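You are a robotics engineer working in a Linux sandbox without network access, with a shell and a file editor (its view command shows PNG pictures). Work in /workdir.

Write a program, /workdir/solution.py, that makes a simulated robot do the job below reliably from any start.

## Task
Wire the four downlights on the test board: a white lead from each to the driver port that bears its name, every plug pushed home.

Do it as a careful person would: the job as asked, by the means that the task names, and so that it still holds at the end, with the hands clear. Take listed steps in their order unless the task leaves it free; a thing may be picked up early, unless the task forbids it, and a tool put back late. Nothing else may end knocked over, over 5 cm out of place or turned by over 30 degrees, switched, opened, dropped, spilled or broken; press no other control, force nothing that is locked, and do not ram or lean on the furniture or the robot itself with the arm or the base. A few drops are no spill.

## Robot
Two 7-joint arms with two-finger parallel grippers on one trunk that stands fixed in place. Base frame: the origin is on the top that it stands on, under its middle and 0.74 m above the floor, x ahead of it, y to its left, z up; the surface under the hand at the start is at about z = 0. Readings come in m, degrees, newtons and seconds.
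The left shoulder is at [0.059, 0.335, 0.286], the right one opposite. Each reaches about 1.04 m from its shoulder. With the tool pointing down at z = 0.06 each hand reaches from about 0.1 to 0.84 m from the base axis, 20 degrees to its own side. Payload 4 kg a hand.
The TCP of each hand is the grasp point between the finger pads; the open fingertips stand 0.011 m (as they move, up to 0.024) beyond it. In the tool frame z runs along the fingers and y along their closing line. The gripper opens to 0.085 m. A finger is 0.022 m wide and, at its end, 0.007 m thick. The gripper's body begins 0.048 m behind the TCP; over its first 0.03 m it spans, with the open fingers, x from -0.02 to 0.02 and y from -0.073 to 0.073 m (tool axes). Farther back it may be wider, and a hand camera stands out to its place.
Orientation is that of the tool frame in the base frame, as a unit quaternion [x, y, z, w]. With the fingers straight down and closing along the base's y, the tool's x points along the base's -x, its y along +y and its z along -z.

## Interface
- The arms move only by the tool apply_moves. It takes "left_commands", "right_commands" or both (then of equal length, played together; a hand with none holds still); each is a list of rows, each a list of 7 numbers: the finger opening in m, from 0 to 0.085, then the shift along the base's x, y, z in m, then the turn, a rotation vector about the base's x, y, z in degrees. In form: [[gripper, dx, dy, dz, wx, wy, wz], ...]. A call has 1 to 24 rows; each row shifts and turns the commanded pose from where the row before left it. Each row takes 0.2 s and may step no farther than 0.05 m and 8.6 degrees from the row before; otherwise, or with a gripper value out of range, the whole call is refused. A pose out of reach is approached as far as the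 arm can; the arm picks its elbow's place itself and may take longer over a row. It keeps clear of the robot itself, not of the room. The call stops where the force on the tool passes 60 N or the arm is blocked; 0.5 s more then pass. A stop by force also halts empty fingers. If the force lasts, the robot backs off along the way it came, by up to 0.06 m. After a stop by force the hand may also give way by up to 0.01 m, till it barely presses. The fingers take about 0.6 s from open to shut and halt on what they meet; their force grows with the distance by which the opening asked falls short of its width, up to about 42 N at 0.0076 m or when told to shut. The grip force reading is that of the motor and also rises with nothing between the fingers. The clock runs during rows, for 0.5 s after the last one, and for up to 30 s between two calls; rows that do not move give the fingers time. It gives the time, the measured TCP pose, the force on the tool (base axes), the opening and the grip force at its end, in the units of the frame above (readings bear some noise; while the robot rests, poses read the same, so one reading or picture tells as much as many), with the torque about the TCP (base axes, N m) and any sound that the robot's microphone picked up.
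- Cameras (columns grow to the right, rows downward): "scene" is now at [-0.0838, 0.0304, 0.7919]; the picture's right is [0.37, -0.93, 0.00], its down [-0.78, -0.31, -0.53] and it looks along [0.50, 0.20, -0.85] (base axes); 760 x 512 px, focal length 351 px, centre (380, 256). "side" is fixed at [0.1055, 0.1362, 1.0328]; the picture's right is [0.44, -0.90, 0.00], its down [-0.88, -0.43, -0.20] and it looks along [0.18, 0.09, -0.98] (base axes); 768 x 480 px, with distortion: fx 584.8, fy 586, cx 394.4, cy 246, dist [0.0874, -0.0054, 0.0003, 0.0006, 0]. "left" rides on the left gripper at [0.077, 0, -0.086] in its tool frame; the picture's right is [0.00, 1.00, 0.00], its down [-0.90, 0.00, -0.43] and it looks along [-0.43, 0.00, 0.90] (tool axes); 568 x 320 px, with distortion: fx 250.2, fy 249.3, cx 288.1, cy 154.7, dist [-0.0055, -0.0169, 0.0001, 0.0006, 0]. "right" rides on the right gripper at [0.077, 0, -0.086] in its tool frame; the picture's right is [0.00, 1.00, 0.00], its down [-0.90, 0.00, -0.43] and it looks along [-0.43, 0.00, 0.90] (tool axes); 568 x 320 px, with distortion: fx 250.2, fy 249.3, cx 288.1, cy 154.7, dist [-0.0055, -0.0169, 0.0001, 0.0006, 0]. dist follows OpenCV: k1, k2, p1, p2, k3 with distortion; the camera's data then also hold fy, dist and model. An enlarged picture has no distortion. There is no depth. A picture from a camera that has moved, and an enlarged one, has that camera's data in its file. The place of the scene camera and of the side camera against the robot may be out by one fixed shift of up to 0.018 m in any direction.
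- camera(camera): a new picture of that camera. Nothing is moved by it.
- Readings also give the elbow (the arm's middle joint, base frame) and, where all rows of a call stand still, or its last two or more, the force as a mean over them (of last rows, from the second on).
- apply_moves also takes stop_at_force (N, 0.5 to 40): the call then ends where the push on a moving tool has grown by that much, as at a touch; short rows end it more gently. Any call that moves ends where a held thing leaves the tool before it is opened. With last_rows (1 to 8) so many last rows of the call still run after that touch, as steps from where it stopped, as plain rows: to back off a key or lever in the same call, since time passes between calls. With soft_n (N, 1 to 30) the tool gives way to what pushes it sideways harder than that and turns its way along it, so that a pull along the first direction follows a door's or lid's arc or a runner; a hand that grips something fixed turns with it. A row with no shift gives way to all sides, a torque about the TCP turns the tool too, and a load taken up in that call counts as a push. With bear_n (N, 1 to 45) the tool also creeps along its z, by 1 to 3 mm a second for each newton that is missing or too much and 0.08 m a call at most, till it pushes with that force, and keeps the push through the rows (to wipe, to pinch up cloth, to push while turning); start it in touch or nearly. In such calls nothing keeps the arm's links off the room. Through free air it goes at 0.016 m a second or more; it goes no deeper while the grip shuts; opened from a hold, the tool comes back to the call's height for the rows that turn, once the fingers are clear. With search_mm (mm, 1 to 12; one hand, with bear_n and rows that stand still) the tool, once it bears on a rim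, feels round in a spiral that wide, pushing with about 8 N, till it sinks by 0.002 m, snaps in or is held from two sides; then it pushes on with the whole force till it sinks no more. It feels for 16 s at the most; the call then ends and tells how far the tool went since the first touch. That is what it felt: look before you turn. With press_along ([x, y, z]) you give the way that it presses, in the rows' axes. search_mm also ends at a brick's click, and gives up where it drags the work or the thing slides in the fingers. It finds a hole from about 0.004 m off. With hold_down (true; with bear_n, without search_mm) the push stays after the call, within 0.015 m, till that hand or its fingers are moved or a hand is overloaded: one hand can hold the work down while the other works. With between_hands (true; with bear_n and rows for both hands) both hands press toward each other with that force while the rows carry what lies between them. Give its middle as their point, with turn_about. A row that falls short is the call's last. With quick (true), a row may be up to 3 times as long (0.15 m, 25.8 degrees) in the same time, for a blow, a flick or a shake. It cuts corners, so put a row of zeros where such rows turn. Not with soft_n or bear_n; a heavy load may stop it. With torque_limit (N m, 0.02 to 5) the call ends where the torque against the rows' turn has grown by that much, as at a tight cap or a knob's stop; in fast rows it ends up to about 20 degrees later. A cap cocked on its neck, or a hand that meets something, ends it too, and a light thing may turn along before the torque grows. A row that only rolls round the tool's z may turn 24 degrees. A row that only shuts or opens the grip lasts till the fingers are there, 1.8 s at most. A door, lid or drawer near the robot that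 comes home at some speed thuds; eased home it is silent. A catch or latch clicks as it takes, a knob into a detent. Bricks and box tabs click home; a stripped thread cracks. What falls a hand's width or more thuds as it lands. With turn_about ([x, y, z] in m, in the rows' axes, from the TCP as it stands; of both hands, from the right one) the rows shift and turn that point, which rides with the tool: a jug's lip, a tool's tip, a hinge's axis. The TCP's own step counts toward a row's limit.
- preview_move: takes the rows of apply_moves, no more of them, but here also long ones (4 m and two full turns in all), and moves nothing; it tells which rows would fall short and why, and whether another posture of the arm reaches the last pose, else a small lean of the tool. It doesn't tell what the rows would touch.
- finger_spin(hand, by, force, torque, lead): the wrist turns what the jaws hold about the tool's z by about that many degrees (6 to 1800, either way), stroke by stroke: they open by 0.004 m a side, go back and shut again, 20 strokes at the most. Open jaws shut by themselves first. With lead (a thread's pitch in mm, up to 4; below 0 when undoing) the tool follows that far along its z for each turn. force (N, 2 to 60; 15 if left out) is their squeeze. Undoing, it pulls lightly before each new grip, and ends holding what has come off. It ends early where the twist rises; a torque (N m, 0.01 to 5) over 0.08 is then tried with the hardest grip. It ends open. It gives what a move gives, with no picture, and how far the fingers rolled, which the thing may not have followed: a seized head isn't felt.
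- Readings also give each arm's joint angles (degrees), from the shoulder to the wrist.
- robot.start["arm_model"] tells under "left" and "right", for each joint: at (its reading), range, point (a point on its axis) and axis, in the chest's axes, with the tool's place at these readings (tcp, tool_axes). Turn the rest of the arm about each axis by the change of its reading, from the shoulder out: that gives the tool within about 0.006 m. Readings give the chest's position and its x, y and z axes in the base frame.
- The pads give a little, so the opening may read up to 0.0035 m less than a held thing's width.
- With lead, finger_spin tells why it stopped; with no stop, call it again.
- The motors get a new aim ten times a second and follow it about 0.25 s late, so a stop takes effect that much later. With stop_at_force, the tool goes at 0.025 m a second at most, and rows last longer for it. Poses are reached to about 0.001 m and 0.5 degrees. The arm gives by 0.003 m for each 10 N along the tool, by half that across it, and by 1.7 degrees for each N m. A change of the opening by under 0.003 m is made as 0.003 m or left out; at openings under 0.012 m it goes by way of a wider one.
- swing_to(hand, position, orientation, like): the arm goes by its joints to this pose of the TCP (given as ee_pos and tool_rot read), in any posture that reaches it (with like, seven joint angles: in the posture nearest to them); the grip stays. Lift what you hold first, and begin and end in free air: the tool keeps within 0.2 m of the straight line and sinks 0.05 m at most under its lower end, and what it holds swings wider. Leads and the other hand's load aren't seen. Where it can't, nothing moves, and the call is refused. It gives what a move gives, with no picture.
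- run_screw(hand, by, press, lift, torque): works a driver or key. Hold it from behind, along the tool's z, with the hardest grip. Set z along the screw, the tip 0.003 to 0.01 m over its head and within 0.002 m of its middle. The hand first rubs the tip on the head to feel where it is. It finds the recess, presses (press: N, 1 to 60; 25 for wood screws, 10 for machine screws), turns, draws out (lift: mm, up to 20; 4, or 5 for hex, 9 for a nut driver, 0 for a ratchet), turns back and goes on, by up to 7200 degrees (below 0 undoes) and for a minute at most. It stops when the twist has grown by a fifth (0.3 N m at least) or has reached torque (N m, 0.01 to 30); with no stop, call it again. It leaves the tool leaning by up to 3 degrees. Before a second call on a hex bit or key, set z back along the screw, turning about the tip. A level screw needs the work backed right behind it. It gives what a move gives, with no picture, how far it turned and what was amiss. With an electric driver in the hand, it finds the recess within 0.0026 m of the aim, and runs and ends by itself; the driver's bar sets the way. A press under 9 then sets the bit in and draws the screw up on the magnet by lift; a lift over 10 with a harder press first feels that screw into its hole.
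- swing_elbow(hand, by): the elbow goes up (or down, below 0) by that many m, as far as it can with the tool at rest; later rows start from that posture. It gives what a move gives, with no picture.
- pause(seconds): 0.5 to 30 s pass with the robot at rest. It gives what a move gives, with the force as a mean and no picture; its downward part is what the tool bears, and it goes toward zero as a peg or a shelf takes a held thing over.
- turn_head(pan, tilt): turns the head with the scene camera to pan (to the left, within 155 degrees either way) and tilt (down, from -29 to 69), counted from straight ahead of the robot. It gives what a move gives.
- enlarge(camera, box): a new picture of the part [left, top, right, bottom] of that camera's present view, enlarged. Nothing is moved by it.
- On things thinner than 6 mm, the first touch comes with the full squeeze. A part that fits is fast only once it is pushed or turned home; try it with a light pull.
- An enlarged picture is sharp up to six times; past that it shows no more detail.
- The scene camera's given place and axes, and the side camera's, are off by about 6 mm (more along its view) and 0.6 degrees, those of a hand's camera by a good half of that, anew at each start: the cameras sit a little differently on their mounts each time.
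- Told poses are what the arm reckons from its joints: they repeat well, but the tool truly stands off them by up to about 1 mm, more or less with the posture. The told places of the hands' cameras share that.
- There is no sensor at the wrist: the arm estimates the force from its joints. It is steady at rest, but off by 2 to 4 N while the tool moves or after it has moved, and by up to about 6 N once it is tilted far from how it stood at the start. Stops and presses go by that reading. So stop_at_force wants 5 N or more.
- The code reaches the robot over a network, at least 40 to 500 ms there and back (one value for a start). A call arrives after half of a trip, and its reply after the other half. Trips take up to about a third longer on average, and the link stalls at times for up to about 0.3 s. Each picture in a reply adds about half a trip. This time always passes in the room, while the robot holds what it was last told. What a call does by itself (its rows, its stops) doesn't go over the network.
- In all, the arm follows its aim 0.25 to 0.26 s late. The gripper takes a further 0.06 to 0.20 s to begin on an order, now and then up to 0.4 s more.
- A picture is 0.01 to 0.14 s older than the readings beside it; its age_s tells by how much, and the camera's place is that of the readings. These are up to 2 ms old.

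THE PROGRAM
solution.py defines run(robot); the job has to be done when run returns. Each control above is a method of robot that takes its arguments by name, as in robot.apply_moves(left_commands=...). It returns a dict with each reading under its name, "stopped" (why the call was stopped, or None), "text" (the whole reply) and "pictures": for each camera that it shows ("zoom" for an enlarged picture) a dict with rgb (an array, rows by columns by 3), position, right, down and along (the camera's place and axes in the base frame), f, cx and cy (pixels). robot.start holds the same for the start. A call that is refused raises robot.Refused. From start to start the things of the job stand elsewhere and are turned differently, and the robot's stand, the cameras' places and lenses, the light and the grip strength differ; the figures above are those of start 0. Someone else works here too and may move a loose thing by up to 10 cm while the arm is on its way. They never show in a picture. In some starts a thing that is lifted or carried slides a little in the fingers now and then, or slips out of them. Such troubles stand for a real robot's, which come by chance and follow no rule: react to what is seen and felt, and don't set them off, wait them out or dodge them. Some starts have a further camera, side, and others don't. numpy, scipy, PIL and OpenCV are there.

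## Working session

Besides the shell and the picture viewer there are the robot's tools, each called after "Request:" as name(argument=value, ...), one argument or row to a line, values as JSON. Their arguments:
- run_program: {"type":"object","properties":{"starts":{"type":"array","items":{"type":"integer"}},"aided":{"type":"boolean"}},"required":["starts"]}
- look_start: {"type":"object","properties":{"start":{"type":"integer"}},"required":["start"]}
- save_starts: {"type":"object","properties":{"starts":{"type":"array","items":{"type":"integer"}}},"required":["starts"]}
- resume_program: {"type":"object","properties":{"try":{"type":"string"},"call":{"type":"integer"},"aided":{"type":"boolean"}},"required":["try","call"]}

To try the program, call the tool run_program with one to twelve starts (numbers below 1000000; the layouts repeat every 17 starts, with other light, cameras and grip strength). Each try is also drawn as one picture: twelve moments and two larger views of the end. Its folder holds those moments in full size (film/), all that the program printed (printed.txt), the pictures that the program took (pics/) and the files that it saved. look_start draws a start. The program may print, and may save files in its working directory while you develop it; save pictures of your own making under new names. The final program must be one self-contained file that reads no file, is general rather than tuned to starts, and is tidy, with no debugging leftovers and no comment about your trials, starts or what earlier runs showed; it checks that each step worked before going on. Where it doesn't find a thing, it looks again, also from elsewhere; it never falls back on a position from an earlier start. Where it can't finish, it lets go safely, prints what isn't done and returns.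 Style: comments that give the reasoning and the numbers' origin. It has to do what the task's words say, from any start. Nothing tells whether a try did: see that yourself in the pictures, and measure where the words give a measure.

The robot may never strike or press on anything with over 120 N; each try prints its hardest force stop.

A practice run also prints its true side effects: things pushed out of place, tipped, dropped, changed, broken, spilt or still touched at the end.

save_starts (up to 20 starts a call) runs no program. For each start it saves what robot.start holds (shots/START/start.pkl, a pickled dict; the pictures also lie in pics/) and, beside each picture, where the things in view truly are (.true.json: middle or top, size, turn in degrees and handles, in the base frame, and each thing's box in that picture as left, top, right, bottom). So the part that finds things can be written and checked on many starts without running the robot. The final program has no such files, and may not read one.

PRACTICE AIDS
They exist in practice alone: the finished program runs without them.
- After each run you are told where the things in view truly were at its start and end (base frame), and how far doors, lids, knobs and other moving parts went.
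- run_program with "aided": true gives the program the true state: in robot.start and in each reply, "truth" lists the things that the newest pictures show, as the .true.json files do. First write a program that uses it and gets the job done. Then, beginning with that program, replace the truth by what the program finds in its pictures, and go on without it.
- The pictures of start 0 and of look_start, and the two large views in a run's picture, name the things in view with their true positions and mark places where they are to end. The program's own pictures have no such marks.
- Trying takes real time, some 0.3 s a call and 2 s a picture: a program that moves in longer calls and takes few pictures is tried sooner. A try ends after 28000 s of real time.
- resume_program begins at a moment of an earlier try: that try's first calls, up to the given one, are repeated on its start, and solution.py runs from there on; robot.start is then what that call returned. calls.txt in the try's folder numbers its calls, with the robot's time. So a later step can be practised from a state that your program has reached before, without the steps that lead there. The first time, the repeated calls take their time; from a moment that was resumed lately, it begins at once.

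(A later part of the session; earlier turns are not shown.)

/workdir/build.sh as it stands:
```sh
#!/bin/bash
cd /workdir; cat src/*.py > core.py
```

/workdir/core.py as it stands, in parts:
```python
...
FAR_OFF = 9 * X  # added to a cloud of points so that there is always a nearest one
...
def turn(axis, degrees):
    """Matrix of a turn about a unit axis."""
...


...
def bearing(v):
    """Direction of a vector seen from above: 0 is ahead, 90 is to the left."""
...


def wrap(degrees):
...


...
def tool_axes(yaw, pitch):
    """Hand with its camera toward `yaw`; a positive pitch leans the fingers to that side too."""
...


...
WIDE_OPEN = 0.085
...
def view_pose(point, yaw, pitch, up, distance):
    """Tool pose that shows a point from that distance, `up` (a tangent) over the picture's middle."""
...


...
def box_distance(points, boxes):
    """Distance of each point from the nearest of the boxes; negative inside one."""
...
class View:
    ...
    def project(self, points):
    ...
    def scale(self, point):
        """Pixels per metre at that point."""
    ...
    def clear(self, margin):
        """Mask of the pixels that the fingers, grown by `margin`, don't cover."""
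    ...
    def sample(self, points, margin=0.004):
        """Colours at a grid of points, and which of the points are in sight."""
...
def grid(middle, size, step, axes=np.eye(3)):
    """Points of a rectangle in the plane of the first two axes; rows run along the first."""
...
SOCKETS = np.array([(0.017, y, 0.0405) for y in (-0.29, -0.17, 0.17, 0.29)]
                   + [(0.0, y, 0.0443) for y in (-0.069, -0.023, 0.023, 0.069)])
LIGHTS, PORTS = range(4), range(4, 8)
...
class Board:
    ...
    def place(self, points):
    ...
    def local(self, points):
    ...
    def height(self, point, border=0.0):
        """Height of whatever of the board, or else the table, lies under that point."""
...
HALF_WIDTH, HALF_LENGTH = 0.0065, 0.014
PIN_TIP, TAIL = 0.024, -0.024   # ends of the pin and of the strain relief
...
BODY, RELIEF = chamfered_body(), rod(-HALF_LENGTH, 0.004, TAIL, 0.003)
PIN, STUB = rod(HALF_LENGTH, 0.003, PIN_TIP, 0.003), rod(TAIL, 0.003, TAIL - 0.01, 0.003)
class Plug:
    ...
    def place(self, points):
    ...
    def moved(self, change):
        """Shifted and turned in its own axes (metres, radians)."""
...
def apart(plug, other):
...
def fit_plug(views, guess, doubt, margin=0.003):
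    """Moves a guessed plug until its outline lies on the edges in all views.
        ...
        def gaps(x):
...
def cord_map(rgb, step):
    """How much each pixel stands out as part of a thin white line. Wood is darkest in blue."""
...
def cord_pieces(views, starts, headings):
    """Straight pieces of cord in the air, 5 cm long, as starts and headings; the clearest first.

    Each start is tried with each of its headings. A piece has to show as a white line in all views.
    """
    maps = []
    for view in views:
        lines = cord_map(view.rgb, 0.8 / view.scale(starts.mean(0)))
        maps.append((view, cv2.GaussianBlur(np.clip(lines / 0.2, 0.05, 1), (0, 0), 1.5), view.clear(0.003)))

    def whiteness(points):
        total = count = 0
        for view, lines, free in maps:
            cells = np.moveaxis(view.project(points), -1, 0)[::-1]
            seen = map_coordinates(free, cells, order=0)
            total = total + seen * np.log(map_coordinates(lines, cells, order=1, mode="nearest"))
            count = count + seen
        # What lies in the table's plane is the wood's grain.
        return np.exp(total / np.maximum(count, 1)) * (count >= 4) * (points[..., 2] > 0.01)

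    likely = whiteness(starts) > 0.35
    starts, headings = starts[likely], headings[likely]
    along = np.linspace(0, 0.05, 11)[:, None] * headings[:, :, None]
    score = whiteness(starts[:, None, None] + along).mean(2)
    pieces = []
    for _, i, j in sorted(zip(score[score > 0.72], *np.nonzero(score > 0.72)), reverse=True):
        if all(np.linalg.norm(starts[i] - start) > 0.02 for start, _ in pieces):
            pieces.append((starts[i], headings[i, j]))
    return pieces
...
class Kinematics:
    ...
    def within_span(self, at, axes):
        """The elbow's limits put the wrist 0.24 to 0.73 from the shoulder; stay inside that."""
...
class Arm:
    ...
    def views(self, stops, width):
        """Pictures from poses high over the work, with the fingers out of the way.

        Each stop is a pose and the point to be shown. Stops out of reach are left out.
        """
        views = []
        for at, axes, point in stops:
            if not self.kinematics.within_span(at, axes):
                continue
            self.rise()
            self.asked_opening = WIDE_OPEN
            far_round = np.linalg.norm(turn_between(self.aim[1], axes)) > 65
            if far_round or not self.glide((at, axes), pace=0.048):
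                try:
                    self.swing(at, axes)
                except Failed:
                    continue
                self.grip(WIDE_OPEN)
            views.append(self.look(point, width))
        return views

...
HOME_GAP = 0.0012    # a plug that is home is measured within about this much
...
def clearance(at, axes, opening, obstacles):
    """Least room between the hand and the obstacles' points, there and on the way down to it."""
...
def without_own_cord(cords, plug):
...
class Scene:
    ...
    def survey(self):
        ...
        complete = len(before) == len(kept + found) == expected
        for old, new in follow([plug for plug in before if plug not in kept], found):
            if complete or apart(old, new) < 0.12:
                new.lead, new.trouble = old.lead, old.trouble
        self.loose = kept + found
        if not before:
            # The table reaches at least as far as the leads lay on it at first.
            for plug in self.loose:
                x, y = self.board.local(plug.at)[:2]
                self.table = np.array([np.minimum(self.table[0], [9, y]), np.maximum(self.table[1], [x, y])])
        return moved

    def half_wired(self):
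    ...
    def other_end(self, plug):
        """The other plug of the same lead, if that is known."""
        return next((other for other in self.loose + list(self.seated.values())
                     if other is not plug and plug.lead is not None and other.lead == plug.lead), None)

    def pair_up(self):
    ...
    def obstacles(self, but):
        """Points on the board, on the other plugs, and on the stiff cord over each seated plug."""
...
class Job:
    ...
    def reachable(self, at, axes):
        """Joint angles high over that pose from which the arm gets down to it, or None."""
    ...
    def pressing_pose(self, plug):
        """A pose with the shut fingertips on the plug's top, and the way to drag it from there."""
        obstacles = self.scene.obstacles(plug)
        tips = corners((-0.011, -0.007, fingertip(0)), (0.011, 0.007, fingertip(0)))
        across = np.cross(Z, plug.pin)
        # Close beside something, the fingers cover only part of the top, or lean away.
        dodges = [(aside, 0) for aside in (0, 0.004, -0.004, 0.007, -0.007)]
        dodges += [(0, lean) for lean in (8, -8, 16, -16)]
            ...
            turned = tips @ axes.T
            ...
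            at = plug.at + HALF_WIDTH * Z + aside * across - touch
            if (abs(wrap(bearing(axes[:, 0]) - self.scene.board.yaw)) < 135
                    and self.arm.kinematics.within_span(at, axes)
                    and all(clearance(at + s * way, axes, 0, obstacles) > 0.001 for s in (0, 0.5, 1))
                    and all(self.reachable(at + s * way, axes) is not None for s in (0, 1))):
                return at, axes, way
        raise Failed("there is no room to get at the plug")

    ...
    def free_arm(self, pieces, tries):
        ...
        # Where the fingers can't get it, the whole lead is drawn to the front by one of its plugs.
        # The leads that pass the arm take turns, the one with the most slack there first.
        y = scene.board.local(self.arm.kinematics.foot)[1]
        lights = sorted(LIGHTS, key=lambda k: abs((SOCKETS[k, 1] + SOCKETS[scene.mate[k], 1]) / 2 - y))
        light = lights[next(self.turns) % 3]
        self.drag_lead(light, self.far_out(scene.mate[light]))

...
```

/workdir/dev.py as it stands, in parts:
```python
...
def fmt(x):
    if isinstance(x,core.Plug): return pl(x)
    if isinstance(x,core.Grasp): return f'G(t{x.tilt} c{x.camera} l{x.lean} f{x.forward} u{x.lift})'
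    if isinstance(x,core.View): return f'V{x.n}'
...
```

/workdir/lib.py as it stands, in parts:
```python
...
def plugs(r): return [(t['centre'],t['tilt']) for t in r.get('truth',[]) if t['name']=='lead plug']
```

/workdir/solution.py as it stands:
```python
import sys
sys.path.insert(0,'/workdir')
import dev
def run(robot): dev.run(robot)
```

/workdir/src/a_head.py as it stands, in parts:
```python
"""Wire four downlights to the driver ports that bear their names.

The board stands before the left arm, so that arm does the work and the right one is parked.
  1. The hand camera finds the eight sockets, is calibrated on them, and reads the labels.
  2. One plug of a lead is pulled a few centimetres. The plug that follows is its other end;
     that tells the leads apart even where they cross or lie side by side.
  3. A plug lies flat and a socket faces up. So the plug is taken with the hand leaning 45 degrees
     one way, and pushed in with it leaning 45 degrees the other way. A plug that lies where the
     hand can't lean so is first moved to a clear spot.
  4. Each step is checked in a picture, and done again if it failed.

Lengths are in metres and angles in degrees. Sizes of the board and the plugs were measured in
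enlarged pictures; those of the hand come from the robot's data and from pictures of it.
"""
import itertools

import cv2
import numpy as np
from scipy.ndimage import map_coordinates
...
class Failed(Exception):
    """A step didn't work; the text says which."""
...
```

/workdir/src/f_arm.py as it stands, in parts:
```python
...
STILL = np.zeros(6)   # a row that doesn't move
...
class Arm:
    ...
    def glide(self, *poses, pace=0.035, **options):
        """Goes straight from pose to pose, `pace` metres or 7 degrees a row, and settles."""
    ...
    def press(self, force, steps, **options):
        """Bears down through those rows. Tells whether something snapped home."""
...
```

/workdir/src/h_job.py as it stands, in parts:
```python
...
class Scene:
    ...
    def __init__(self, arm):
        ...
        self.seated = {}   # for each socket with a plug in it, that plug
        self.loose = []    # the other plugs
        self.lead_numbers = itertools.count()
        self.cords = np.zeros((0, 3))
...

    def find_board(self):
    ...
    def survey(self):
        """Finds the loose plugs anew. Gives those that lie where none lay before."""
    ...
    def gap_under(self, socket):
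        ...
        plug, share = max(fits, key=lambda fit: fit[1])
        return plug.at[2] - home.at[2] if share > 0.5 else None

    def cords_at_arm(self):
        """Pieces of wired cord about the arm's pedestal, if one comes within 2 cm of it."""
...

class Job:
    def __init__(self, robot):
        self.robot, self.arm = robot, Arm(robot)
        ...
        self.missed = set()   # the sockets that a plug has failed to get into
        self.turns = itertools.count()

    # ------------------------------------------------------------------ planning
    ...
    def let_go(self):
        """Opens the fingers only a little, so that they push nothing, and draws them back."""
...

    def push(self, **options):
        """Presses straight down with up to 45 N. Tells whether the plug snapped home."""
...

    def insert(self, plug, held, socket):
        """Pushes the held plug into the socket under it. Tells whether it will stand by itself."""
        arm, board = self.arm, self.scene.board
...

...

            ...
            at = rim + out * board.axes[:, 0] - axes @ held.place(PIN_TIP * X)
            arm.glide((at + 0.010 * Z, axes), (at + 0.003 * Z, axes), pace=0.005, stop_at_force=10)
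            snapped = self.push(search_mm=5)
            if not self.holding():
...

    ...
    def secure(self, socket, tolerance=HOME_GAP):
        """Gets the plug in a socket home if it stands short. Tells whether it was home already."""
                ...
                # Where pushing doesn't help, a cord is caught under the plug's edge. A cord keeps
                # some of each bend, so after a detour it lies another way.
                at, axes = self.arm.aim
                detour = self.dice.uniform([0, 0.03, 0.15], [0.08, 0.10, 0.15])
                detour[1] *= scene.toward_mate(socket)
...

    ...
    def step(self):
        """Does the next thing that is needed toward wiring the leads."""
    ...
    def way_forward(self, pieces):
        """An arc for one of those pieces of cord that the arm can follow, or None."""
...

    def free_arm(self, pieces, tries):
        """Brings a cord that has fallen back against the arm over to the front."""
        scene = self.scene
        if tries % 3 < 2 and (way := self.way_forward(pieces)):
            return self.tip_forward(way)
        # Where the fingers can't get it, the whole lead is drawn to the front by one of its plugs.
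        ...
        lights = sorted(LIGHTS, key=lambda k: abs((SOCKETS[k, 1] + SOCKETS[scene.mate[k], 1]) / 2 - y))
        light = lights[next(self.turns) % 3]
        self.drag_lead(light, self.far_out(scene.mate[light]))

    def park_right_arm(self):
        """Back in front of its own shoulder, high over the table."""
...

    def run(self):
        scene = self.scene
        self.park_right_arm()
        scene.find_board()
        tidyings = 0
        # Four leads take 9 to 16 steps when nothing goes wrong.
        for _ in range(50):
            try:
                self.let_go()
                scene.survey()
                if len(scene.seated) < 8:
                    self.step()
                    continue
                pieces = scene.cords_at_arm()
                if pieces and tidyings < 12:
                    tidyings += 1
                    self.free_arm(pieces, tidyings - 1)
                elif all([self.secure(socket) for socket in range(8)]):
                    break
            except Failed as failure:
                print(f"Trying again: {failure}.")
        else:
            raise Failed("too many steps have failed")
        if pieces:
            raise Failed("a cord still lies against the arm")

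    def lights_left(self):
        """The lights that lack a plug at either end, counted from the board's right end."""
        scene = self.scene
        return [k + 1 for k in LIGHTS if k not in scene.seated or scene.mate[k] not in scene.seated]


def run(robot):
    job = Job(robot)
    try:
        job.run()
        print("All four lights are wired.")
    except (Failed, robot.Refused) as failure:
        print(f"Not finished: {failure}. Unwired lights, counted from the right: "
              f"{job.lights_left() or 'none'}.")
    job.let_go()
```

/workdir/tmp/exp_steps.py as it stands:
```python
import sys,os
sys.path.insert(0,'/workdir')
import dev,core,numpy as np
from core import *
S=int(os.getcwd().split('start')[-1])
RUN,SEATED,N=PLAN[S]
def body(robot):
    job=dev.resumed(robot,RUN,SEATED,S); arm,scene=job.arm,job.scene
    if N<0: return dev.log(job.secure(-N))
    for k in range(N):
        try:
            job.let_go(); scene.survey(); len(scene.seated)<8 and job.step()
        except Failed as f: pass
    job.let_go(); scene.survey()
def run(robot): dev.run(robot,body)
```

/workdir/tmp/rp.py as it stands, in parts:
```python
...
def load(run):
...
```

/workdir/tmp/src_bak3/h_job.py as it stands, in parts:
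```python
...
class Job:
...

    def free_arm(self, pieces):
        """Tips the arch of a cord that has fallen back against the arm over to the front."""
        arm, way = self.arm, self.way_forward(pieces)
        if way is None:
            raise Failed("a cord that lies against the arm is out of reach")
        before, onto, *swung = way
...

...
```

View /workdir/tmp/m.png

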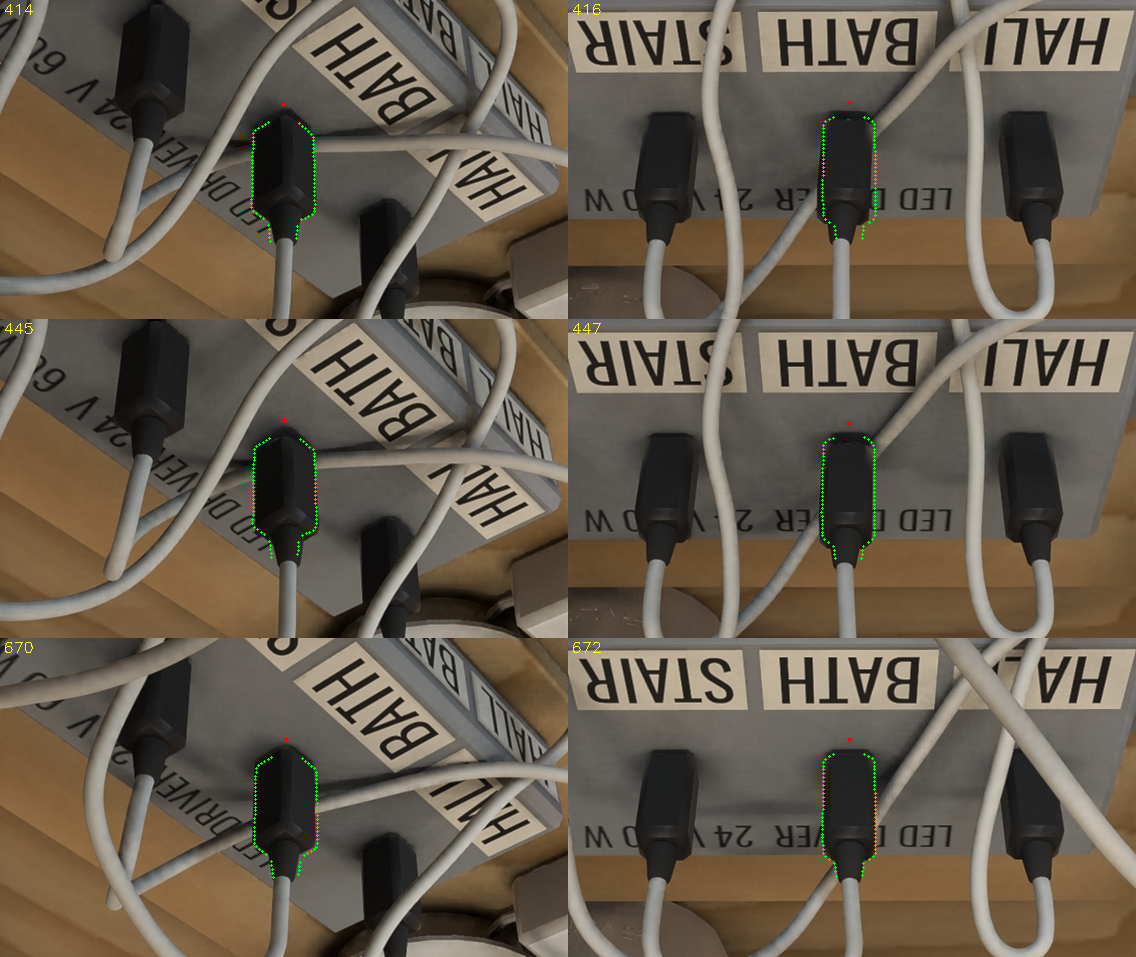

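```bash
cd /workdir; python - <<'EOF'
import glob,re,numpy as np
home=[];short=[]
for f in sorted(glob.glob('runs/0[234]*/log.txt')):
    G=[(int(m[1]),float(m[2]),float(m[3].split()[2]),int(m[4])) for m in re.finditer(r'  gap (\d) (-?[\d.]+) true-est \[(.*?)\] tilt (\d+)',open(f).read())]
    if len(G)<12: continue
    last={}
    for k,g,tz,t in G:
        others=[v for s,v in last.items() if s!=k]
        same=[v for s,v in last.items() if s!=k and (s<4)==(k<4)]
        rel=g-np.median(others) if len(others)>=3 else np.nan
        rel2=g-np.median(same) if len(same)>=2 else np.nan
        (home if tz<1.2 and t<3 else short).append((g,rel,rel2,tz,t,k,int(f.split('start')[1].split('/')[0])))
        last[k]=g
H=np.array(home);S=np.array(short)
print(len(H),'home: abs',np.percentile(H[:,0],[0,1,50,99,99.7,100]).round(1),'rel',np.nanpercentile(H[:,1],[0,1,50,99,99.7,100]).round(1),'relsame',np.nanpercentile(H[:,2],[0,1,50,99,99.7,100]).round(1))
np.set_printoptions(suppress=True,linewidth=150)
print(S[S[:,0]<2.6].round(1))
print(H[H[:,1]>1.1].round(1))
EOF
```

```text
400 home: abs [-2.3 -1.9 -0.6  0.5  0.6  0.7] rel [-1.8 -1.2 -0.1  0.9  1.2  1.2] relsame [-1.9 -1.3  0.   1.2  1.3  1.6]
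[[-0.5  nan  nan ...  4.   4.  50. ]
 [-0.3  0.5  0.5 ...  3.   0.  50. ]
 [-0.5  nan  nan ...  3.   2.  51. ]
 ...
 [-0.4  0.4  0.9 ...  3.   6.  82. ]
 [-0.1  0.4  0.5 ...  4.   3.  83. ]
 [-0.5  0.2  0.3 ...  3.   6.  84. ]]
[[ 0.4  1.2  1.   0.6  2.   6.  37. ]
 [ 0.5  1.2  1.2  0.2  1.   0.  77. ]
 [-0.   1.2  1.3  0.3  2.   0.  82. ]]
```

```bash
cd /workdir; python - <<'EOF'
import glob,re,numpy as np
rows=[]
for f in sorted(glob.glob('runs/0[234]*/log.txt')):
    G=[(int(m[1]),float(m[2]),float(m[3].split()[2]),int(m[4])) for m in re.finditer(r'  gap (\d) (-?[\d.]+) true-est \[(.*?)\] tilt (\d+)',open(f).read())]
    if len(G)<12: continue
    last={}
    for k,g,tz,t in G:
        others=[v for s,v in last.items() if s!=k]
        rel=g-np.median(others) if len(others)>=3 else np.nan
        rows.append((g,rel,tz,t,k,int(f.split('start')[1].split('/')[0])))
        last[k]=g
R=np.array(rows)
for lo,hi in((-9,0.2),(0.2,1.0),(1.0,1.9),(1.9,2.9),(2.9,4)):
    A=R[(R[:,2]>lo)&(R[:,2]<=hi)]
    if len(A): print(lo,hi,len(A),'abs',np.percentile(A[:,0],[0,5,50,95,100]).round(1),'rel',np.nanpercentile(A[:,1],[0,5,50,95,100]).round(1))
for r in R[(R[:,2]>1.2)&(R[:,0]<2.0)]: print(r.round(1).tolist())
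EOF
```

```text
-9 0.2 210 abs [-2.3 -1.5 -0.7  0.3  0.9] rel [-1.8 -0.8 -0.1  0.5  1.2]
0.2 1.0 357 abs [-2.  -1.  -0.3  0.4  1. ] rel [-1.2 -0.5  0.1  0.7  1.5]
1.0 1.9 13 abs [0.2 0.4 1.1 1.5 1.6] rel [0.7 0.9 1.6 2.2 2.2]
1.9 2.9 12 abs [1.4 1.4 1.5 2.4 2.6] rel [2.  2.  2.5 3.  3.3]
2.9 4 8 abs [2.2 2.3 3.  3.7 3.8] rel [3.3 3.4 3.6 3.9 3.9]
[0.8, 1.0, 1.6, 4.0, 6.0, 51.0]
[0.2, 0.7, 1.6, 0.0, 4.0, 51.0]
[1.0, 1.5, 1.6, 4.0, 6.0, 51.0]
[0.8, 1.2, 1.6, 3.0, 4.0, 34.0]
[1.4, nan, 2.6, 3.0, 7.0, 66.0]
[0.6, nan, 1.6, 5.0, 7.0, 66.0]
[1.8, 2.4, 2.6, 4.0, 6.0, 66.0]
[1.5, 2.0, 2.6, 4.0, 6.0, 66.0]
[1.6, 2.2, 1.6, 5.0, 6.0, 66.0]
[1.5, 2.0, 2.6, 4.0, 6.0, 66.0]
[1.4, 2.0, 1.6, 5.0, 6.0, 66.0]
[1.9, 2.4, 2.6, 4.0, 6.0, 66.0]
[1.0, 1.6, 1.6, 5.0, 6.0, 66.0]
[1.2, 1.7, 1.6, 5.0, 6.0, 66.0]
[1.2, 1.7, 1.6, 4.0, 6.0, 66.0]
[1.4, 1.9, 1.6, 2.0, 7.0, 66.0]
[1.4, 1.3, 1.6, 2.0, 4.0, 71.0]
[1.1, 2.2, 1.6, 4.0, 5.0, 74.0]
[1.5, 2.6, 2.6, 4.0, 5.0, 74.0]
[1.5, 2.6, 2.6, 4.0, 5.0, 74.0]
[1.4, 2.5, 2.6, 3.0, 5.0, 74.0]
[1.7, 2.8, 2.6, 4.0, 5.0, 74.0]
[1.4, 2.5, 2.6, 4.0, 5.0, 74.0]
```

```bash
cd /workdir; python - <<'EOF'
def sub(path, old, new, count=1):
    s=open(path).read()
    assert s.count(old)>=1, (path, old)
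    open(path,'w').write(s.replace(old,new,count))
F='src/f_arm.py'; H='src/h_job.py'
sub(H,'''    def insert(self, plug, held, socket):
''','''    def wipe(self, at, axes):
        """Strokes out from the socket with the pin's tip, which pushes cords away from it."""
        # Sideways there are 15 mm before a finger meets the next plug.
        strokes = [(0, 0), (-0.03, 0), (0.03, 0), (0, 0), (0, 0.015), (0, -0.015), (0, 0)]
        poses = [(at + self.scene.board.axes @ [*stroke, 0.001], axes) for stroke in strokes]
        self.arm.glide((at + 0.010 * Z, axes), *poses, pace=0.005, stop_at_force=8)

    def insert(self, plug, held, socket):
''')
sub(H,'''            arm.glide((at + 0.010 * Z, axes), (at + 0.003 * Z, axes), pace=0.005, stop_at_force=10)
''','''            if socket in self.missed and not out:
                self.wipe(at, axes)
            arm.glide((at + 0.010 * Z, axes), (at + 0.003 * Z, axes), pace=0.005, stop_at_force=10)
''')
sub(H,'''                # some of each bend, so after a detour it lies another way.
''','''                # some of each bend, so after a detour it lies another way.
                self.missed.add(socket)
''')
sub(H,'''        return plug.at[2] - home.at[2] if share > 0.5 else None
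''','''        if share < 0.5:
            return None
        self.gaps[socket] = plug.at[2] - home.at[2]
        # What is left of the camera's error makes all plugs read low or high alike.
        others = [gap for k, gap in self.gaps.items() if k != socket]
        low_by = -np.median(others) if len(others) >= 3 else 0
        return self.gaps[socket] + max(low_by - 0.0004, 0)
''')
sub(H,'''        self.loose = []    # the other plugs
''','''        self.gaps = {}     # and how far it last seemed to stand short of home
        self.loose = []    # the other plugs
''')
EOF
./build.sh
(echo "PLAN={74:('040_start74',range(8),-5)}"; cat tmp/exp_steps.py) > solution.py
```

```text
(no output)
```

Request:
resume_program(
  try="040_start74",
  call=424,
  aided=true,
)

```text
start 74: the program ran to its end; ended at 829 s after 38 calls; force stops 2, the hardest at 60 N; side effects: none; picture: runs/041_start74/film.png
truly, at the start (base frame, m): light lead middle [0.411, 0.34, 0.003]; lead plug middle [0.423, 0.085, 0.007], turned 29.0 degrees; lead plug middle [0.399, 0.596, 0.007], turned 32.0 degrees; light lead middle [0.397, 0.155, 0.003]; lead plug middle [0.414, -0.1, 0.007], turned -16.0 degrees; lead plug middle [0.364, 0.408, 0.007], turned 105.0 degrees; light lead middle [0.372, 0.266, 0.003]; lead plug middle [0.352, 0.011, 0.007], turned -28.0 degrees; lead plug middle [0.39, 0.52, 0.007], turned -110.0 degrees; light lead middle [0.322, 0.232, 0.003]; lead plug middle [0.318, -0.024, 0.007], turned 60.0 degrees; lead plug middle [0.325, 0.487, 0.007], turned 135.0 degrees
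truly, at the end (base frame, m): light lead middle [0.217, 0.373, 0.09]; lead plug middle [0.213, 0.237, 0.058], turned -180.0 degrees; lead plug middle [0.23, 0.55, 0.055], turned 2.0 degrees; light lead middle [0.238, 0.144, 0.075]; lead plug middle [0.23, -0.03, 0.055], turned 179.0 degrees; lead plug middle [0.213, 0.283, 0.058], turned -1.0 degrees; light lead middle [0.221, 0.285, 0.085]; lead plug middle [0.213, 0.191, 0.058], turned 179.0 degrees; lead plug middle [0.23, 0.43, 0.055], turned 3.0 degrees; light lead middle [0.139, 0.213, 0.095]; lead plug middle [0.23, 0.09, 0.055], turned 180.0 degrees; lead plug middle [0.213, 0.329, 0.058], turned 0.0 degrees; drain trap middle [0.305, -0.405, 0.029], turned 0.0 degrees
```

```bash
cd /workdir; r=$(ls -t runs | head -1); echo $r; python lg.py $r 0 | cut -c1-700; grep "  gap 5" runs/$r/log.txt
```

```text
041_start74
 gap1.2 {9 stopped in row 3: the force on the tool passed its limit at 60 N (the readings are from after the stop) z 0.0799} gap1.2 reseat 5 @20 {21 pop z 0.1065} snap gap-0.8 <False> <real 112 calls 38>
  gap 5 1.2 true-est [1.1 1.4 2.6] tilt 4 @ 5
  gap 5 1.2 true-est [1.1 1.4 2.6] tilt 3 @ 17
  gap 5 -0.8 true-est [ 0.1  0.4 -0.4] tilt 0 @ 38
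```

```bash
cd /workdir; python - <<'EOF'
def sub(path, old, new, count=1):
    s=open(path).read()
    assert s.count(old)>=1, (path, old)
    open(path,'w').write(s.replace(old,new,count))
F='src/f_arm.py'; H='src/h_job.py'; A='src/a_head.py'
s=open(H).read()
a=s.index('    def push(self, **options):'); b=s.index('    def wipe(self')
s=s[:a]+'''    def push(self, forces=(25, 45), **options):
        """Presses the held plug down; in two stages, or the arm overshoots. Tells if it snapped."""
        snaps = [self.arm.press(force, [STILL] * 5, **options) for force in forces]
        # The arm gives 2 cm under 45 N, and unless eased off would start its next move that low.
        return self.arm.press(6, [STILL] * 3) or any(snaps)

'''+s[b:]
a=s.index('    def run(self):\n')
s=s[:a]+'''    def run(self):
        scene = self.scene
        self.park_right_arm()
        scene.find_board()
        checked = False
        for _ in range(MOST_STEPS):
            if self.arm.reading["clock"] > LONGEST:
                break
            try:
                self.let_go()
                if len(scene.seated) < 8:
                    checked = False
                    scene.survey()
                    self.step()
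                elif pieces := scene.cords_at_arm():
                    checked = False
                    self.free_arm(pieces)
                elif not checked:
                    # Work on one lead may have pulled on another, so all plugs are looked at again.
                    checked = all([self.secure(socket) for socket in range(8)])
                else:
                    return
            except (Failed, self.robot.Refused) as failure:
                print(f"Trying again: {failure}.")
        raise Failed("too many steps have failed")

    def left_to_do(self):
        scene = self.scene
        home = [k for k in scene.seated if scene.gap(k) < HOME_GAP]
        lights = [k + 1 for k in LIGHTS if k not in home or scene.mate[k] not in home]
        if lights:
            return f"Lights that aren't wired, counted from the robot's right: {lights}."
        return "All plugs were seen home, but a cord may lie against the arm or have pulled one out."


def run(robot):
    job = Job(robot)
    try:
        job.run()
        print("All four lights are wired.")
    except (Failed, robot.Refused) as failure:
        print(f"Not finished: {failure}. {job.left_to_do()}")
        try:
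            job.let_go()
        except (Failed, robot.Refused) as failure:
            print(f"The hand isn't clear: {failure}.")
'''
open(H,'w').write(s)
sub(H,'snapped = self.push(search_mm=5)','snapped = self.push([45], search_mm=5)')
sub(H,'''        self.gaps[socket] = plug.at[2] - home.at[2]
        # What is left of the camera's error makes all plugs read low or high alike.
        others = [gap for k, gap in self.gaps.items() if k != socket]
        low_by = -np.median(others) if len(others) >= 3 else 0
        return self.gaps[socket] + max(low_by - 0.0004, 0)
''','''        self.gaps[socket] = plug.at[2] - home.at[2]
        return self.gap(socket)

    def gap(self, socket):
        """The gap last seen there. What is left of the camera's error may make all gaps read low."""
        others = [gap for k, gap in self.gaps.items() if k != socket]
        low_by = -np.median(others) if len(others) >= 3 else 0
        return self.gaps.get(socket, np.inf) + max(low_by - 0.0004, 0)
''')
sub(H,'''    def free_arm(self, pieces, tries):
        """Brings a cord that has fallen back against the arm over to the front."""
        scene = self.scene
        if tries % 3 < 2 and (way := self.way_forward(pieces)):
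''','''    def free_arm(self, pieces):
        """Brings a cord that has fallen back against the arm over to the front."""
        scene = self.scene
        if next(self.freeings) % 3 < 2 and (way := self.way_forward(pieces)):
''')
sub(H,'''lights[next(self.turns) % 3]''','''lights[next(self.drags) % 3]''')
sub(H,'''        self.turns = itertools.count()
''','''        self.freeings, self.drags = itertools.count(), itertools.count()
''')
sub(H,'''class Job:
    def __init__''','''MOST_STEPS = 60  # a plug takes one or two; the rest is for trying again
LONGEST = 6000   # seconds, after which no new step is begun


class Job:
    """The handling of plugs and cords, and the choice of what to do next."""

    def __init__''')
s=open(A).read()
b=s.index('import itertools')
s='''"""Wire four downlights to the driver ports that bear their names.

The board stands before the left arm, so that arm does the work and the right one is parked.
  1. The hand camera finds the eight sockets, is calibrated on them, and matches the labels.
  2. It finds the eight plugs. The leads' length mostly tells which two belong together; where it
     doesn't, one is pulled a few centimetres, and the plug that follows is its other end.
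  3. A plug lies flat and a socket faces up. So the plug is taken with the hand leaning 45 degrees
     one way, and pushed in with it leaning 45 degrees the other way. A plug that lies where the
     hand can't lean so is first laid in a clear spot; one that can't be grasped at all is dragged
     into the open, by a fingertip or by its lead.
  4. Wired cords stand in arches. One that has fallen back against the arm is tipped forward, so
     that the robot ends clear of the work.
Each step is checked in a picture, and done again in another way if it failed.

Lengths are in metres and angles in degrees. Sizes of the board and the plugs were measured in
enlarged pictures; those of the hand come from the robot's data and from pictures of it.
"""
'''+s[b:]
open(A,'w').write(s)
EOF
./build.sh; awk 'length>100{print FILENAME":"FNR": "length": "$0}' src/*.py | cut -c1-150
```

```text
src/b_hand.py:10: 102:     """Tool pose that shows a point from that distance, `up` (a tangent) over the picture's middle."""
src/c_view.py:78: 104:             yield pixels, pixels.mean(0), 2 * np.sqrt(np.linalg.eigvalsh(np.cov(pixels.T))[::-1] + 1e-6)
src/e_plug.py:44: 101:         return Plug(self.place(change[:3]), self.axes @ Rotation.from_rotvec(change[3:]).as_matrix())
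src/e_plug.py:65: 102:     pixels = [view.project(plug.place(part)).astype(np.float32) for part in (BODY, RELIEF, PIN, STUB)]
src/e_plug.py:153: 102:         rgb, seen = view.sample(grid(plug.at + (TAIL - 0.009) * plug.pin, (0.030, 0.030), step, flat))
src/e_plug.py:228: 103:         if score > 0.45 and all(apart(pose, p) > 0.008 or abs(pose.pin @ p.pin) < 0.85 for p in poses):
src/e_plug.py:262: 103:     cost = np.sqrt([[apart(a, b) + 0.02 * np.linalg.norm(a.pin - b.pin) for b in found] for a in gone])
src/e_plug.py:289: 108:         maps.append((view, cv2.GaussianBlur(np.clip(lines / 0.2, 0.05, 1), (0, 0), 1.5), view.clear(0.003)))
src/f_arm.py:42: 103:             seed = [-toward, 30, 0, 115, 0, 35, np.clip(wrap(toward - bearing(axes[:, 0])), -150, 150)]
src/f_arm.py:92: 103:                 at, axes = at + row[:3], Rotation.from_rotvec(row[3:], degrees=True).as_matrix() @ axes
src/f_arm.py:139: 102:         """Moves the empty hand that way, and shakes off a cord that catches behind a finger's pad."""
src/f_arm.py:153: 101:             self.glide((at + 0.02 * side * axes[:, 1], axes @ turn(X, -20 * side)), stop_at_force=12)
src/f_arm.py:187: 105:         middle = np.array([self.lens["cx"], self.lens["cy"]]) + self.lens["f"] * np.array([x, y]) / depth
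src/g_plan.py:19: 102:         self.tilt, self.camera, self.lean, self.forward, self.lift = tilt, camera, lean, forward, lift
src/g_plan.py:47: 101:     return min(box_distance((near - at - rise * Z) @ axes, boxes).min() for rise in (0, 0.012, 0.03))
src/h_job.py:15: 103:         self.table = np.array([[0.10, -0.345], [0.16, 0.345]])  # where plugs may be laid (board frame)
src/h_job.py:34: 105:             for y, yaw, pitch, distance in ((-0.23, 0, -15, 0.22), (0, -55, -5, 0.22), (0, 0, -30, 0.20),
src/h_job.py:35: 103:                                             (0, 0, -5, 0.26), (0, 55, -5, 0.22), (0.23, 0, -15, 0.22)):
src/h_job.py:37: 102:                 if self.arm.glide(view_pose(point, rough.yaw + yaw, pitch + steeper, 0.15, distance)):
src/h_job.py:124: 109:                 self.table = np.array([np.minimum(self.table[0], [9, y]), np.maximum(self.table[1], [x, y])])
src/h_job.py:138: 103:                      if other is not plug and plug.lead is not None and other.lead == plug.lead), None)
src/h_job.py:191: 101:         """The gap last seen there. What is left of the camera's error may make all gaps read low."""
src/h_job.py:201: 101:         views = arm.views([(*view_pose(point, *slant, 0.25, 0.28), point) for slant in slants], 0.38)
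src/h_job.py:268: 105:                 (0, 20, -20, 40, -40), (1, -1), (0, 8, -8, 16, -16), (0, 0.008, -0.008), (0.001, 0.005)):
src/h_job.py:273: 103:             if bite < HALF_WIDTH or axes[2, 2] > -0.6 or not self.arm.kinematics.within_span(at, axes):
src/h_job.py:319: 101:                     and all(clearance(at + s * way, axes, 0, obstacles) > 0.001 for s in (0, 0.5, 1))
src/h_job.py:339: 103:         """Where to lay the plug so that it can be plugged in, at least `pull` farther out; or None."""
src/h_job.py:342: 113:         clutter = np.vstack([without_own_cord(scene.cords, plug), obstacles[len(scene.board_surface):], FAR_OFF])
src/h_job.py:349: 108:         for x, y in itertools.product(*(np.arange(low, high + 0.001, 0.01) for low, high in scene.table.T)):
src/h_job.py:373: 101:         """Where a plug lies between the open fingers; the fit starts from those slides and turns."""
src/h_job.py:376: 107:         fits = [fit_plug([view], plug.moved(np.array([slide, 0, 0, 0, 0, np.radians(yaw)])), doubt, 0.0007)
src/h_job.py:438: 102:         if not arm.glide((at, axes), pace=0.005, stop_at_force=12) and arm.pose[0][2] > at[2] + 0.003:
src/h_job.py:478: 101:         # The wrist can't turn all the way round, so the camera passes on the side away from the arm.
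src/h_job.py:503: 104:         """Looks at the plug between the fingers, where it may have slid. Gives it in the tool frame."""
src/h_job.py:554: 103:         """A pose well before the board, where the cord from the plug in that socket is nearly taut."""
src/h_job.py:568: 102:         upright = (np.append((0.7 * start + 0.3 * front)[:2], 0.11), tool_axes(bearing(plug.pin), -5))
src/h_job.py:758: 101:         on_board = [plug for plug in scene.loose if scene.board.height(plug.at) and plug.trouble < 2]
src/h_job.py:840: 103:         lights = sorted(LIGHTS, key=lambda k: abs((SOCKETS[k, 1] + SOCKETS[scene.mate[k], 1]) / 2 - y))
src/h_job.py:848: 102:         self.robot.apply_moves(right_commands=[[WIDE_OPEN, *(way / count).tolist(), 0, 0, 0]] * count)
src/h_job.py:882: 101:         return "All plugs were seen home, but a cord may lie against the arm or have pulled one out."
```

```bash
cd /workdir; cp core.py tmp/core_before_wrap.py; python - <<'EOF'
def sub(path, old, new):
    s=open(path).read()
    assert s.count(old)==1, (path, old, s.count(old))
    open(path,'w').write(s.replace(old,new))
B,C,E,F,G,H=('src/'+n+'.py' for n in('b_hand','c_view','e_plug','f_arm','g_plan','h_job'))
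sub(B,'Tool pose that shows a point from that distance, `up` (a tangent) over the picture\'s middle.','Tool pose that shows a point at that distance, `up` (a tangent) over the picture\'s middle.')
sub(C,'''            yield pixels, pixels.mean(0), 2 * np.sqrt(np.linalg.eigvalsh(np.cov(pixels.T))[::-1] + 1e-6)
''','''            spread = np.linalg.eigvalsh(np.cov(pixels.T))[::-1]
            yield pixels, pixels.mean(0), 2 * np.sqrt(spread + 1e-6)
''')
sub(E,'''        return Plug(self.place(change[:3]), self.axes @ Rotation.from_rotvec(change[3:]).as_matrix())
''','''        turned = Rotation.from_rotvec(change[3:]).as_matrix()
        return Plug(self.place(change[:3]), self.axes @ turned)
''')
sub(E,'''    pixels = [view.project(plug.place(part)).astype(np.float32) for part in (BODY, RELIEF, PIN, STUB)]
''','''    pixels = [view.project(plug.place(part)).astype(np.float32)
              for part in (BODY, RELIEF, PIN, STUB)]
''')
sub(E,'''        rgb, seen = view.sample(grid(plug.at + (TAIL - 0.009) * plug.pin, (0.030, 0.030), step, flat))
''','''        rgb, seen = view.sample(grid(plug.at + (TAIL - 0.009) * plug.pin, (0.03, 0.03), step, flat))
''')
sub(E,'''        if score > 0.45 and all(apart(pose, p) > 0.008 or abs(pose.pin @ p.pin) < 0.85 for p in poses):
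''','''        new = all(apart(pose, other) > 0.008 or abs(pose.pin @ other.pin) < 0.85 for other in poses)
        if score > 0.45 and new:
''')
sub(E,'''    cost = np.sqrt([[apart(a, b) + 0.02 * np.linalg.norm(a.pin - b.pin) for b in found] for a in gone])
''','''    cost = np.sqrt([[apart(a, b) + 0.02 * np.linalg.norm(a.pin - b.pin) for b in found]
                    for a in gone])
''')
sub(E,'''        lines = cord_map(view.rgb, 0.8 / view.scale(starts.mean(0)))
        maps.append((view, cv2.GaussianBlur(np.clip(lines / 0.2, 0.05, 1), (0, 0), 1.5), view.clear(0.003)))
''','''        lines = np.clip(cord_map(view.rgb, 0.8 / view.scale(starts.mean(0))) / 0.2, 0.05, 1)
        maps.append((view, cv2.GaussianBlur(lines, (0, 0), 1.5), view.clear(0.003)))
''')
sub(F,'''            seed = [-toward, 30, 0, 115, 0, 35, np.clip(wrap(toward - bearing(axes[:, 0])), -150, 150)]
''','''            roll = np.clip(wrap(toward - bearing(axes[:, 0])), -150, 150)
            seed = [-toward, 30, 0, 115, 0, 35, roll]
''')
sub(F,'''                at, axes = at + row[:3], Rotation.from_rotvec(row[3:], degrees=True).as_matrix() @ axes
''','''                at = at + row[:3]
                axes = Rotation.from_rotvec(row[3:], degrees=True).as_matrix() @ axes
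''')
sub(F,'Moves the empty hand that way, and shakes off a cord that catches behind a finger\'s pad.','Moves the empty hand that way, and shakes off a cord that catches behind a pad.')
sub(F,'''            self.glide((at + 0.02 * side * axes[:, 1], axes @ turn(X, -20 * side)), stop_at_force=12)
''','''            aside = at + 0.02 * side * axes[:, 1], axes @ turn(X, -20 * side)
            self.glide(aside, stop_at_force=12)
''')
sub(F,'''        middle = np.array([self.lens["cx"], self.lens["cy"]]) + self.lens["f"] * np.array([x, y]) / depth
        middle = np.clip(middle, half, size - half)
''','''        centre = np.array([self.lens["cx"], self.lens["cy"]])
        middle = np.clip(centre + self.lens["f"] * np.array([x, y]) / depth, half, size - half)
''')
sub(G,'''        self.tilt, self.camera, self.lean, self.forward, self.lift = tilt, camera, lean, forward, lift
''','''        self.tilt, self.camera, self.lean = tilt, camera, lean
''')
sub(G,'''    return min(box_distance((near - at - rise * Z) @ axes, boxes).min() for rise in (0, 0.012, 0.03))
''','''    return min(box_distance((near - at - up * Z) @ axes, boxes).min() for up in (0, 0.012, 0.03))
''')
sub(H,'''        self.table = np.array([[0.10, -0.345], [0.16, 0.345]])  # where plugs may be laid (board frame)
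''','''        # Corners of where plugs may be laid (board frame): at first, a strip along the board.
        self.table = np.array([[0.10, -0.345], [0.16, 0.345]])
''')
sub(H,'''        views = []
        for aside, steeper in ((0, 0), (0.04, 8), (-0.04, -8)):
            for y, yaw, pitch, distance in ((-0.23, 0, -15, 0.22), (0, -55, -5, 0.22), (0, 0, -30, 0.20),
                                            (0, 0, -5, 0.26), (0, 55, -5, 0.22), (0.23, 0, -15, 0.22)):
                point = rough.at + rough.axes @ [0.012, y + aside, 0.043]
                if self.arm.glide(view_pose(point, rough.yaw + yaw, pitch + steeper, 0.15, distance)):
''','''        stops = ((-0.23, 0, -15, 0.22), (0, -55, -5, 0.22), (0, 0, -30, 0.20),
                 (0, 0, -5, 0.26), (0, 55, -5, 0.22), (0.23, 0, -15, 0.22))
        views = []
        for aside, steeper in ((0, 0), (0.04, 8), (-0.04, -8)):
            for y, yaw, pitch, distance in stops:
                point = rough.at + rough.axes @ [0.012, y + aside, 0.043]
                pose = view_pose(point, rough.yaw + yaw, pitch + steeper, 0.15, distance)
                if self.arm.glide(pose):
''')
sub(H,'''                x, y = self.board.local(plug.at)[:2]
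                self.table = np.array([np.minimum(self.table[0], [9, y]), np.maximum(self.table[1], [x, y])])
''','''                x, y = self.board.local(plug.at)[:2]
                self.table[0, 1] = min(self.table[0, 1], y)
                self.table[1] = np.maximum(self.table[1], [x, y])
''')
sub(H,'''        return next((other for other in self.loose + list(self.seated.values())
                     if other is not plug and plug.lead is not None and other.lead == plug.lead), None)
''','''        for other in self.loose + list(self.seated.values()):
            if other is not plug and plug.lead is not None and other.lead == plug.lead:
                return other
        return None
''')
sub(H,'The gap last seen there. What is left of the camera\'s error may make all gaps read low.','The gap last seen there. The camera\'s remaining error may make all gaps read low.')
sub(H,'''        views = arm.views([(*view_pose(point, *slant, 0.25, 0.28), point) for slant in slants], 0.38)
''','''        stops = [(*view_pose(point, *slant, 0.25, 0.28), point) for slant in slants]
        views = arm.views(stops, 0.38)
''')
sub(H,'''                (0, 20, -20, 40, -40), (1, -1), (0, 8, -8, 16, -16), (0, 0.008, -0.008), (0.001, 0.005)):
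''','''                (0, 20, -20, 40, -40), (1, -1), (0, 8, -8, 16, -16),
                (0, 0.008, -0.008), (0.001, 0.005)):
''')
sub(H,'''            if bite < HALF_WIDTH or axes[2, 2] > -0.6 or not self.arm.kinematics.within_span(at, axes):
''','''            if (bite < HALF_WIDTH or axes[2, 2] > -0.6
                    or not self.arm.kinematics.within_span(at, axes)):
''')
sub(H,'''            if (abs(wrap(bearing(axes[:, 0]) - self.scene.board.yaw)) < 135
                    and self.arm.kinematics.within_span(at, axes)
                    and all(clearance(at + s * way, axes, 0, obstacles) > 0.001 for s in (0, 0.5, 1))
                    and all(self.reachable(at + s * way, axes) is not None for s in (0, 1))):
''','''            places = at + np.outer([0, 0.5, 1], way)
            if (abs(wrap(bearing(axes[:, 0]) - self.scene.board.yaw)) < 135
                    and self.arm.kinematics.within_span(at, axes)
                    and all(clearance(place, axes, 0, obstacles) > 0.001 for place in places)
                    and all(self.reachable(place, axes) is not None for place in places[::2])):
''')
sub(H,'Where to lay the plug so that it can be plugged in, at least `pull` farther out; or None.','A place from which the plug can be plugged in, at least `pull` farther out; or None.')
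sub(H,'''        clutter = np.vstack([without_own_cord(scene.cords, plug), obstacles[len(scene.board_surface):], FAR_OFF])
        clutter = cKDTree(clutter[:, :2])
''','''        plugs = obstacles[len(scene.board_surface):]
        clutter = cKDTree(np.vstack([without_own_cord(scene.cords, plug), plugs, FAR_OFF])[:, :2])
''')
sub(H,'''        for x, y in itertools.product(*(np.arange(low, high + 0.001, 0.01) for low, high in scene.table.T)):
''','''        for x, y in itertools.product(*(np.arange(a, b + 0.001, 0.01) for a, b in scene.table.T)):
''')
sub(H,'Where a plug lies between the open fingers; the fit starts from those slides and turns.','Where a plug lies between the open fingers; fits start from those slides and turns.')
sub(H,'''        fits = [fit_plug([view], plug.moved(np.array([slide, 0, 0, 0, 0, np.radians(yaw)])), doubt, 0.0007)
                for slide in slides for yaw in turns]
''','''        guesses = [plug.moved(np.array([slide, 0, 0, 0, 0, np.radians(yaw)]))
                   for slide in slides for yaw in turns]
        fits = [fit_plug([view], guess, doubt, 0.0007) for guess in guesses]
''')
sub(H,'''        if not arm.glide((at, axes), pace=0.005, stop_at_force=12) and arm.pose[0][2] > at[2] + 0.003:
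''','''        arrived = arm.glide((at, axes), pace=0.005, stop_at_force=12)
        if not arrived and arm.pose[0][2] > at[2] + 0.003:
''')
sub(H,"# The wrist can't turn all the way round, so the camera passes on the side away from the arm.","# The wrist can't turn all the way round, so the camera passes on the far side.")
sub(H,'Looks at the plug between the fingers, where it may have slid. Gives it in the tool frame.','Looks at the held plug, which may have slid. Gives it in the tool frame.')
sub(H,'A pose well before the board, where the cord from the plug in that socket is nearly taut.','A pose well before the board, where the cord from that socket is nearly taut.')
sub(H,'''        upright = (np.append((0.7 * start + 0.3 * front)[:2], 0.11), tool_axes(bearing(plug.pin), -5))
''','''        upright = (np.append((0.7 * start + 0.3 * front)[:2], 0.11),
                   tool_axes(bearing(plug.pin), -5))
''')
sub(H,'''        on_board = [plug for plug in scene.loose if scene.board.height(plug.at) and plug.trouble < 2]
''','''        # A plug that lies on the board may be in the way of others, so it is cleared off first.
        on_board = [end for end in scene.loose if scene.board.height(end.at) and end.trouble < 2]
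''')
sub(H,'''        y = scene.board.local(self.arm.kinematics.foot)[1]
        lights = sorted(LIGHTS, key=lambda k: abs((SOCKETS[k, 1] + SOCKETS[scene.mate[k], 1]) / 2 - y))
''','''        y = SOCKETS[:, 1] - scene.board.local(self.arm.kinematics.foot)[1]
        lights = sorted(LIGHTS, key=lambda k: abs(y[k] + y[scene.mate[k]]))
''')
sub(H,'''        # The leads that pass the arm take turns, the one with the most slack there first.
''','''        # The three leads whose middles are nearest to the arm take turns.
''')
sub(H,'''        self.robot.apply_moves(right_commands=[[WIDE_OPEN, *(way / count).tolist(), 0, 0, 0]] * count)
''','''        row = [WIDE_OPEN, *(way / count).tolist(), 0, 0, 0]
        self.robot.apply_moves(right_commands=[row] * count)
''')
sub(H,'"All plugs were seen home, but a cord may lie against the arm or have pulled one out."','"All plugs were seen home, but a cord may lie against the arm or have pulled on one."')
sub('dev.py',"l{x.lean} f{x.forward} u{x.lift})'","l{x.lean} f0 u0.001)'")
EOF
./build.sh; awk 'length>100{print FILENAME":"FNR": "length}' src/*.py; grep -n "\.forward\b\|\.lift\b" src/*.py; python -m pyflakes core.py 2>&1 | head; python - <<'EOF'
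import sys; sys.path.insert(0,'/workdir/tmp')
from rp import *
from core import *
V,b=load('040_start83')
vs=list(V.values())[:6]
# no likely starts at all, and too few views
print(cord_pieces(vs,np.array([[0.1,0.3,0.005]]),np.zeros((1,5,3))+X), cord_pieces([],np.array([[0.1,0.3,0.05]]),np.zeros((1,5,3))+X))
EOF
```

```text
src/f_arm.py:46:            p, rot, points, directions = self.forward(joints)
python3.13: No module named pyflakes
[] []
```

```bash
cd /workdir; ./build.sh; cp core.py solution.py; wc -l solution.py; python -c "import solution"; grep -n "open(\|truth\|pickle\|TODO" solution.py | head
```

```text
1828 solution.py
```

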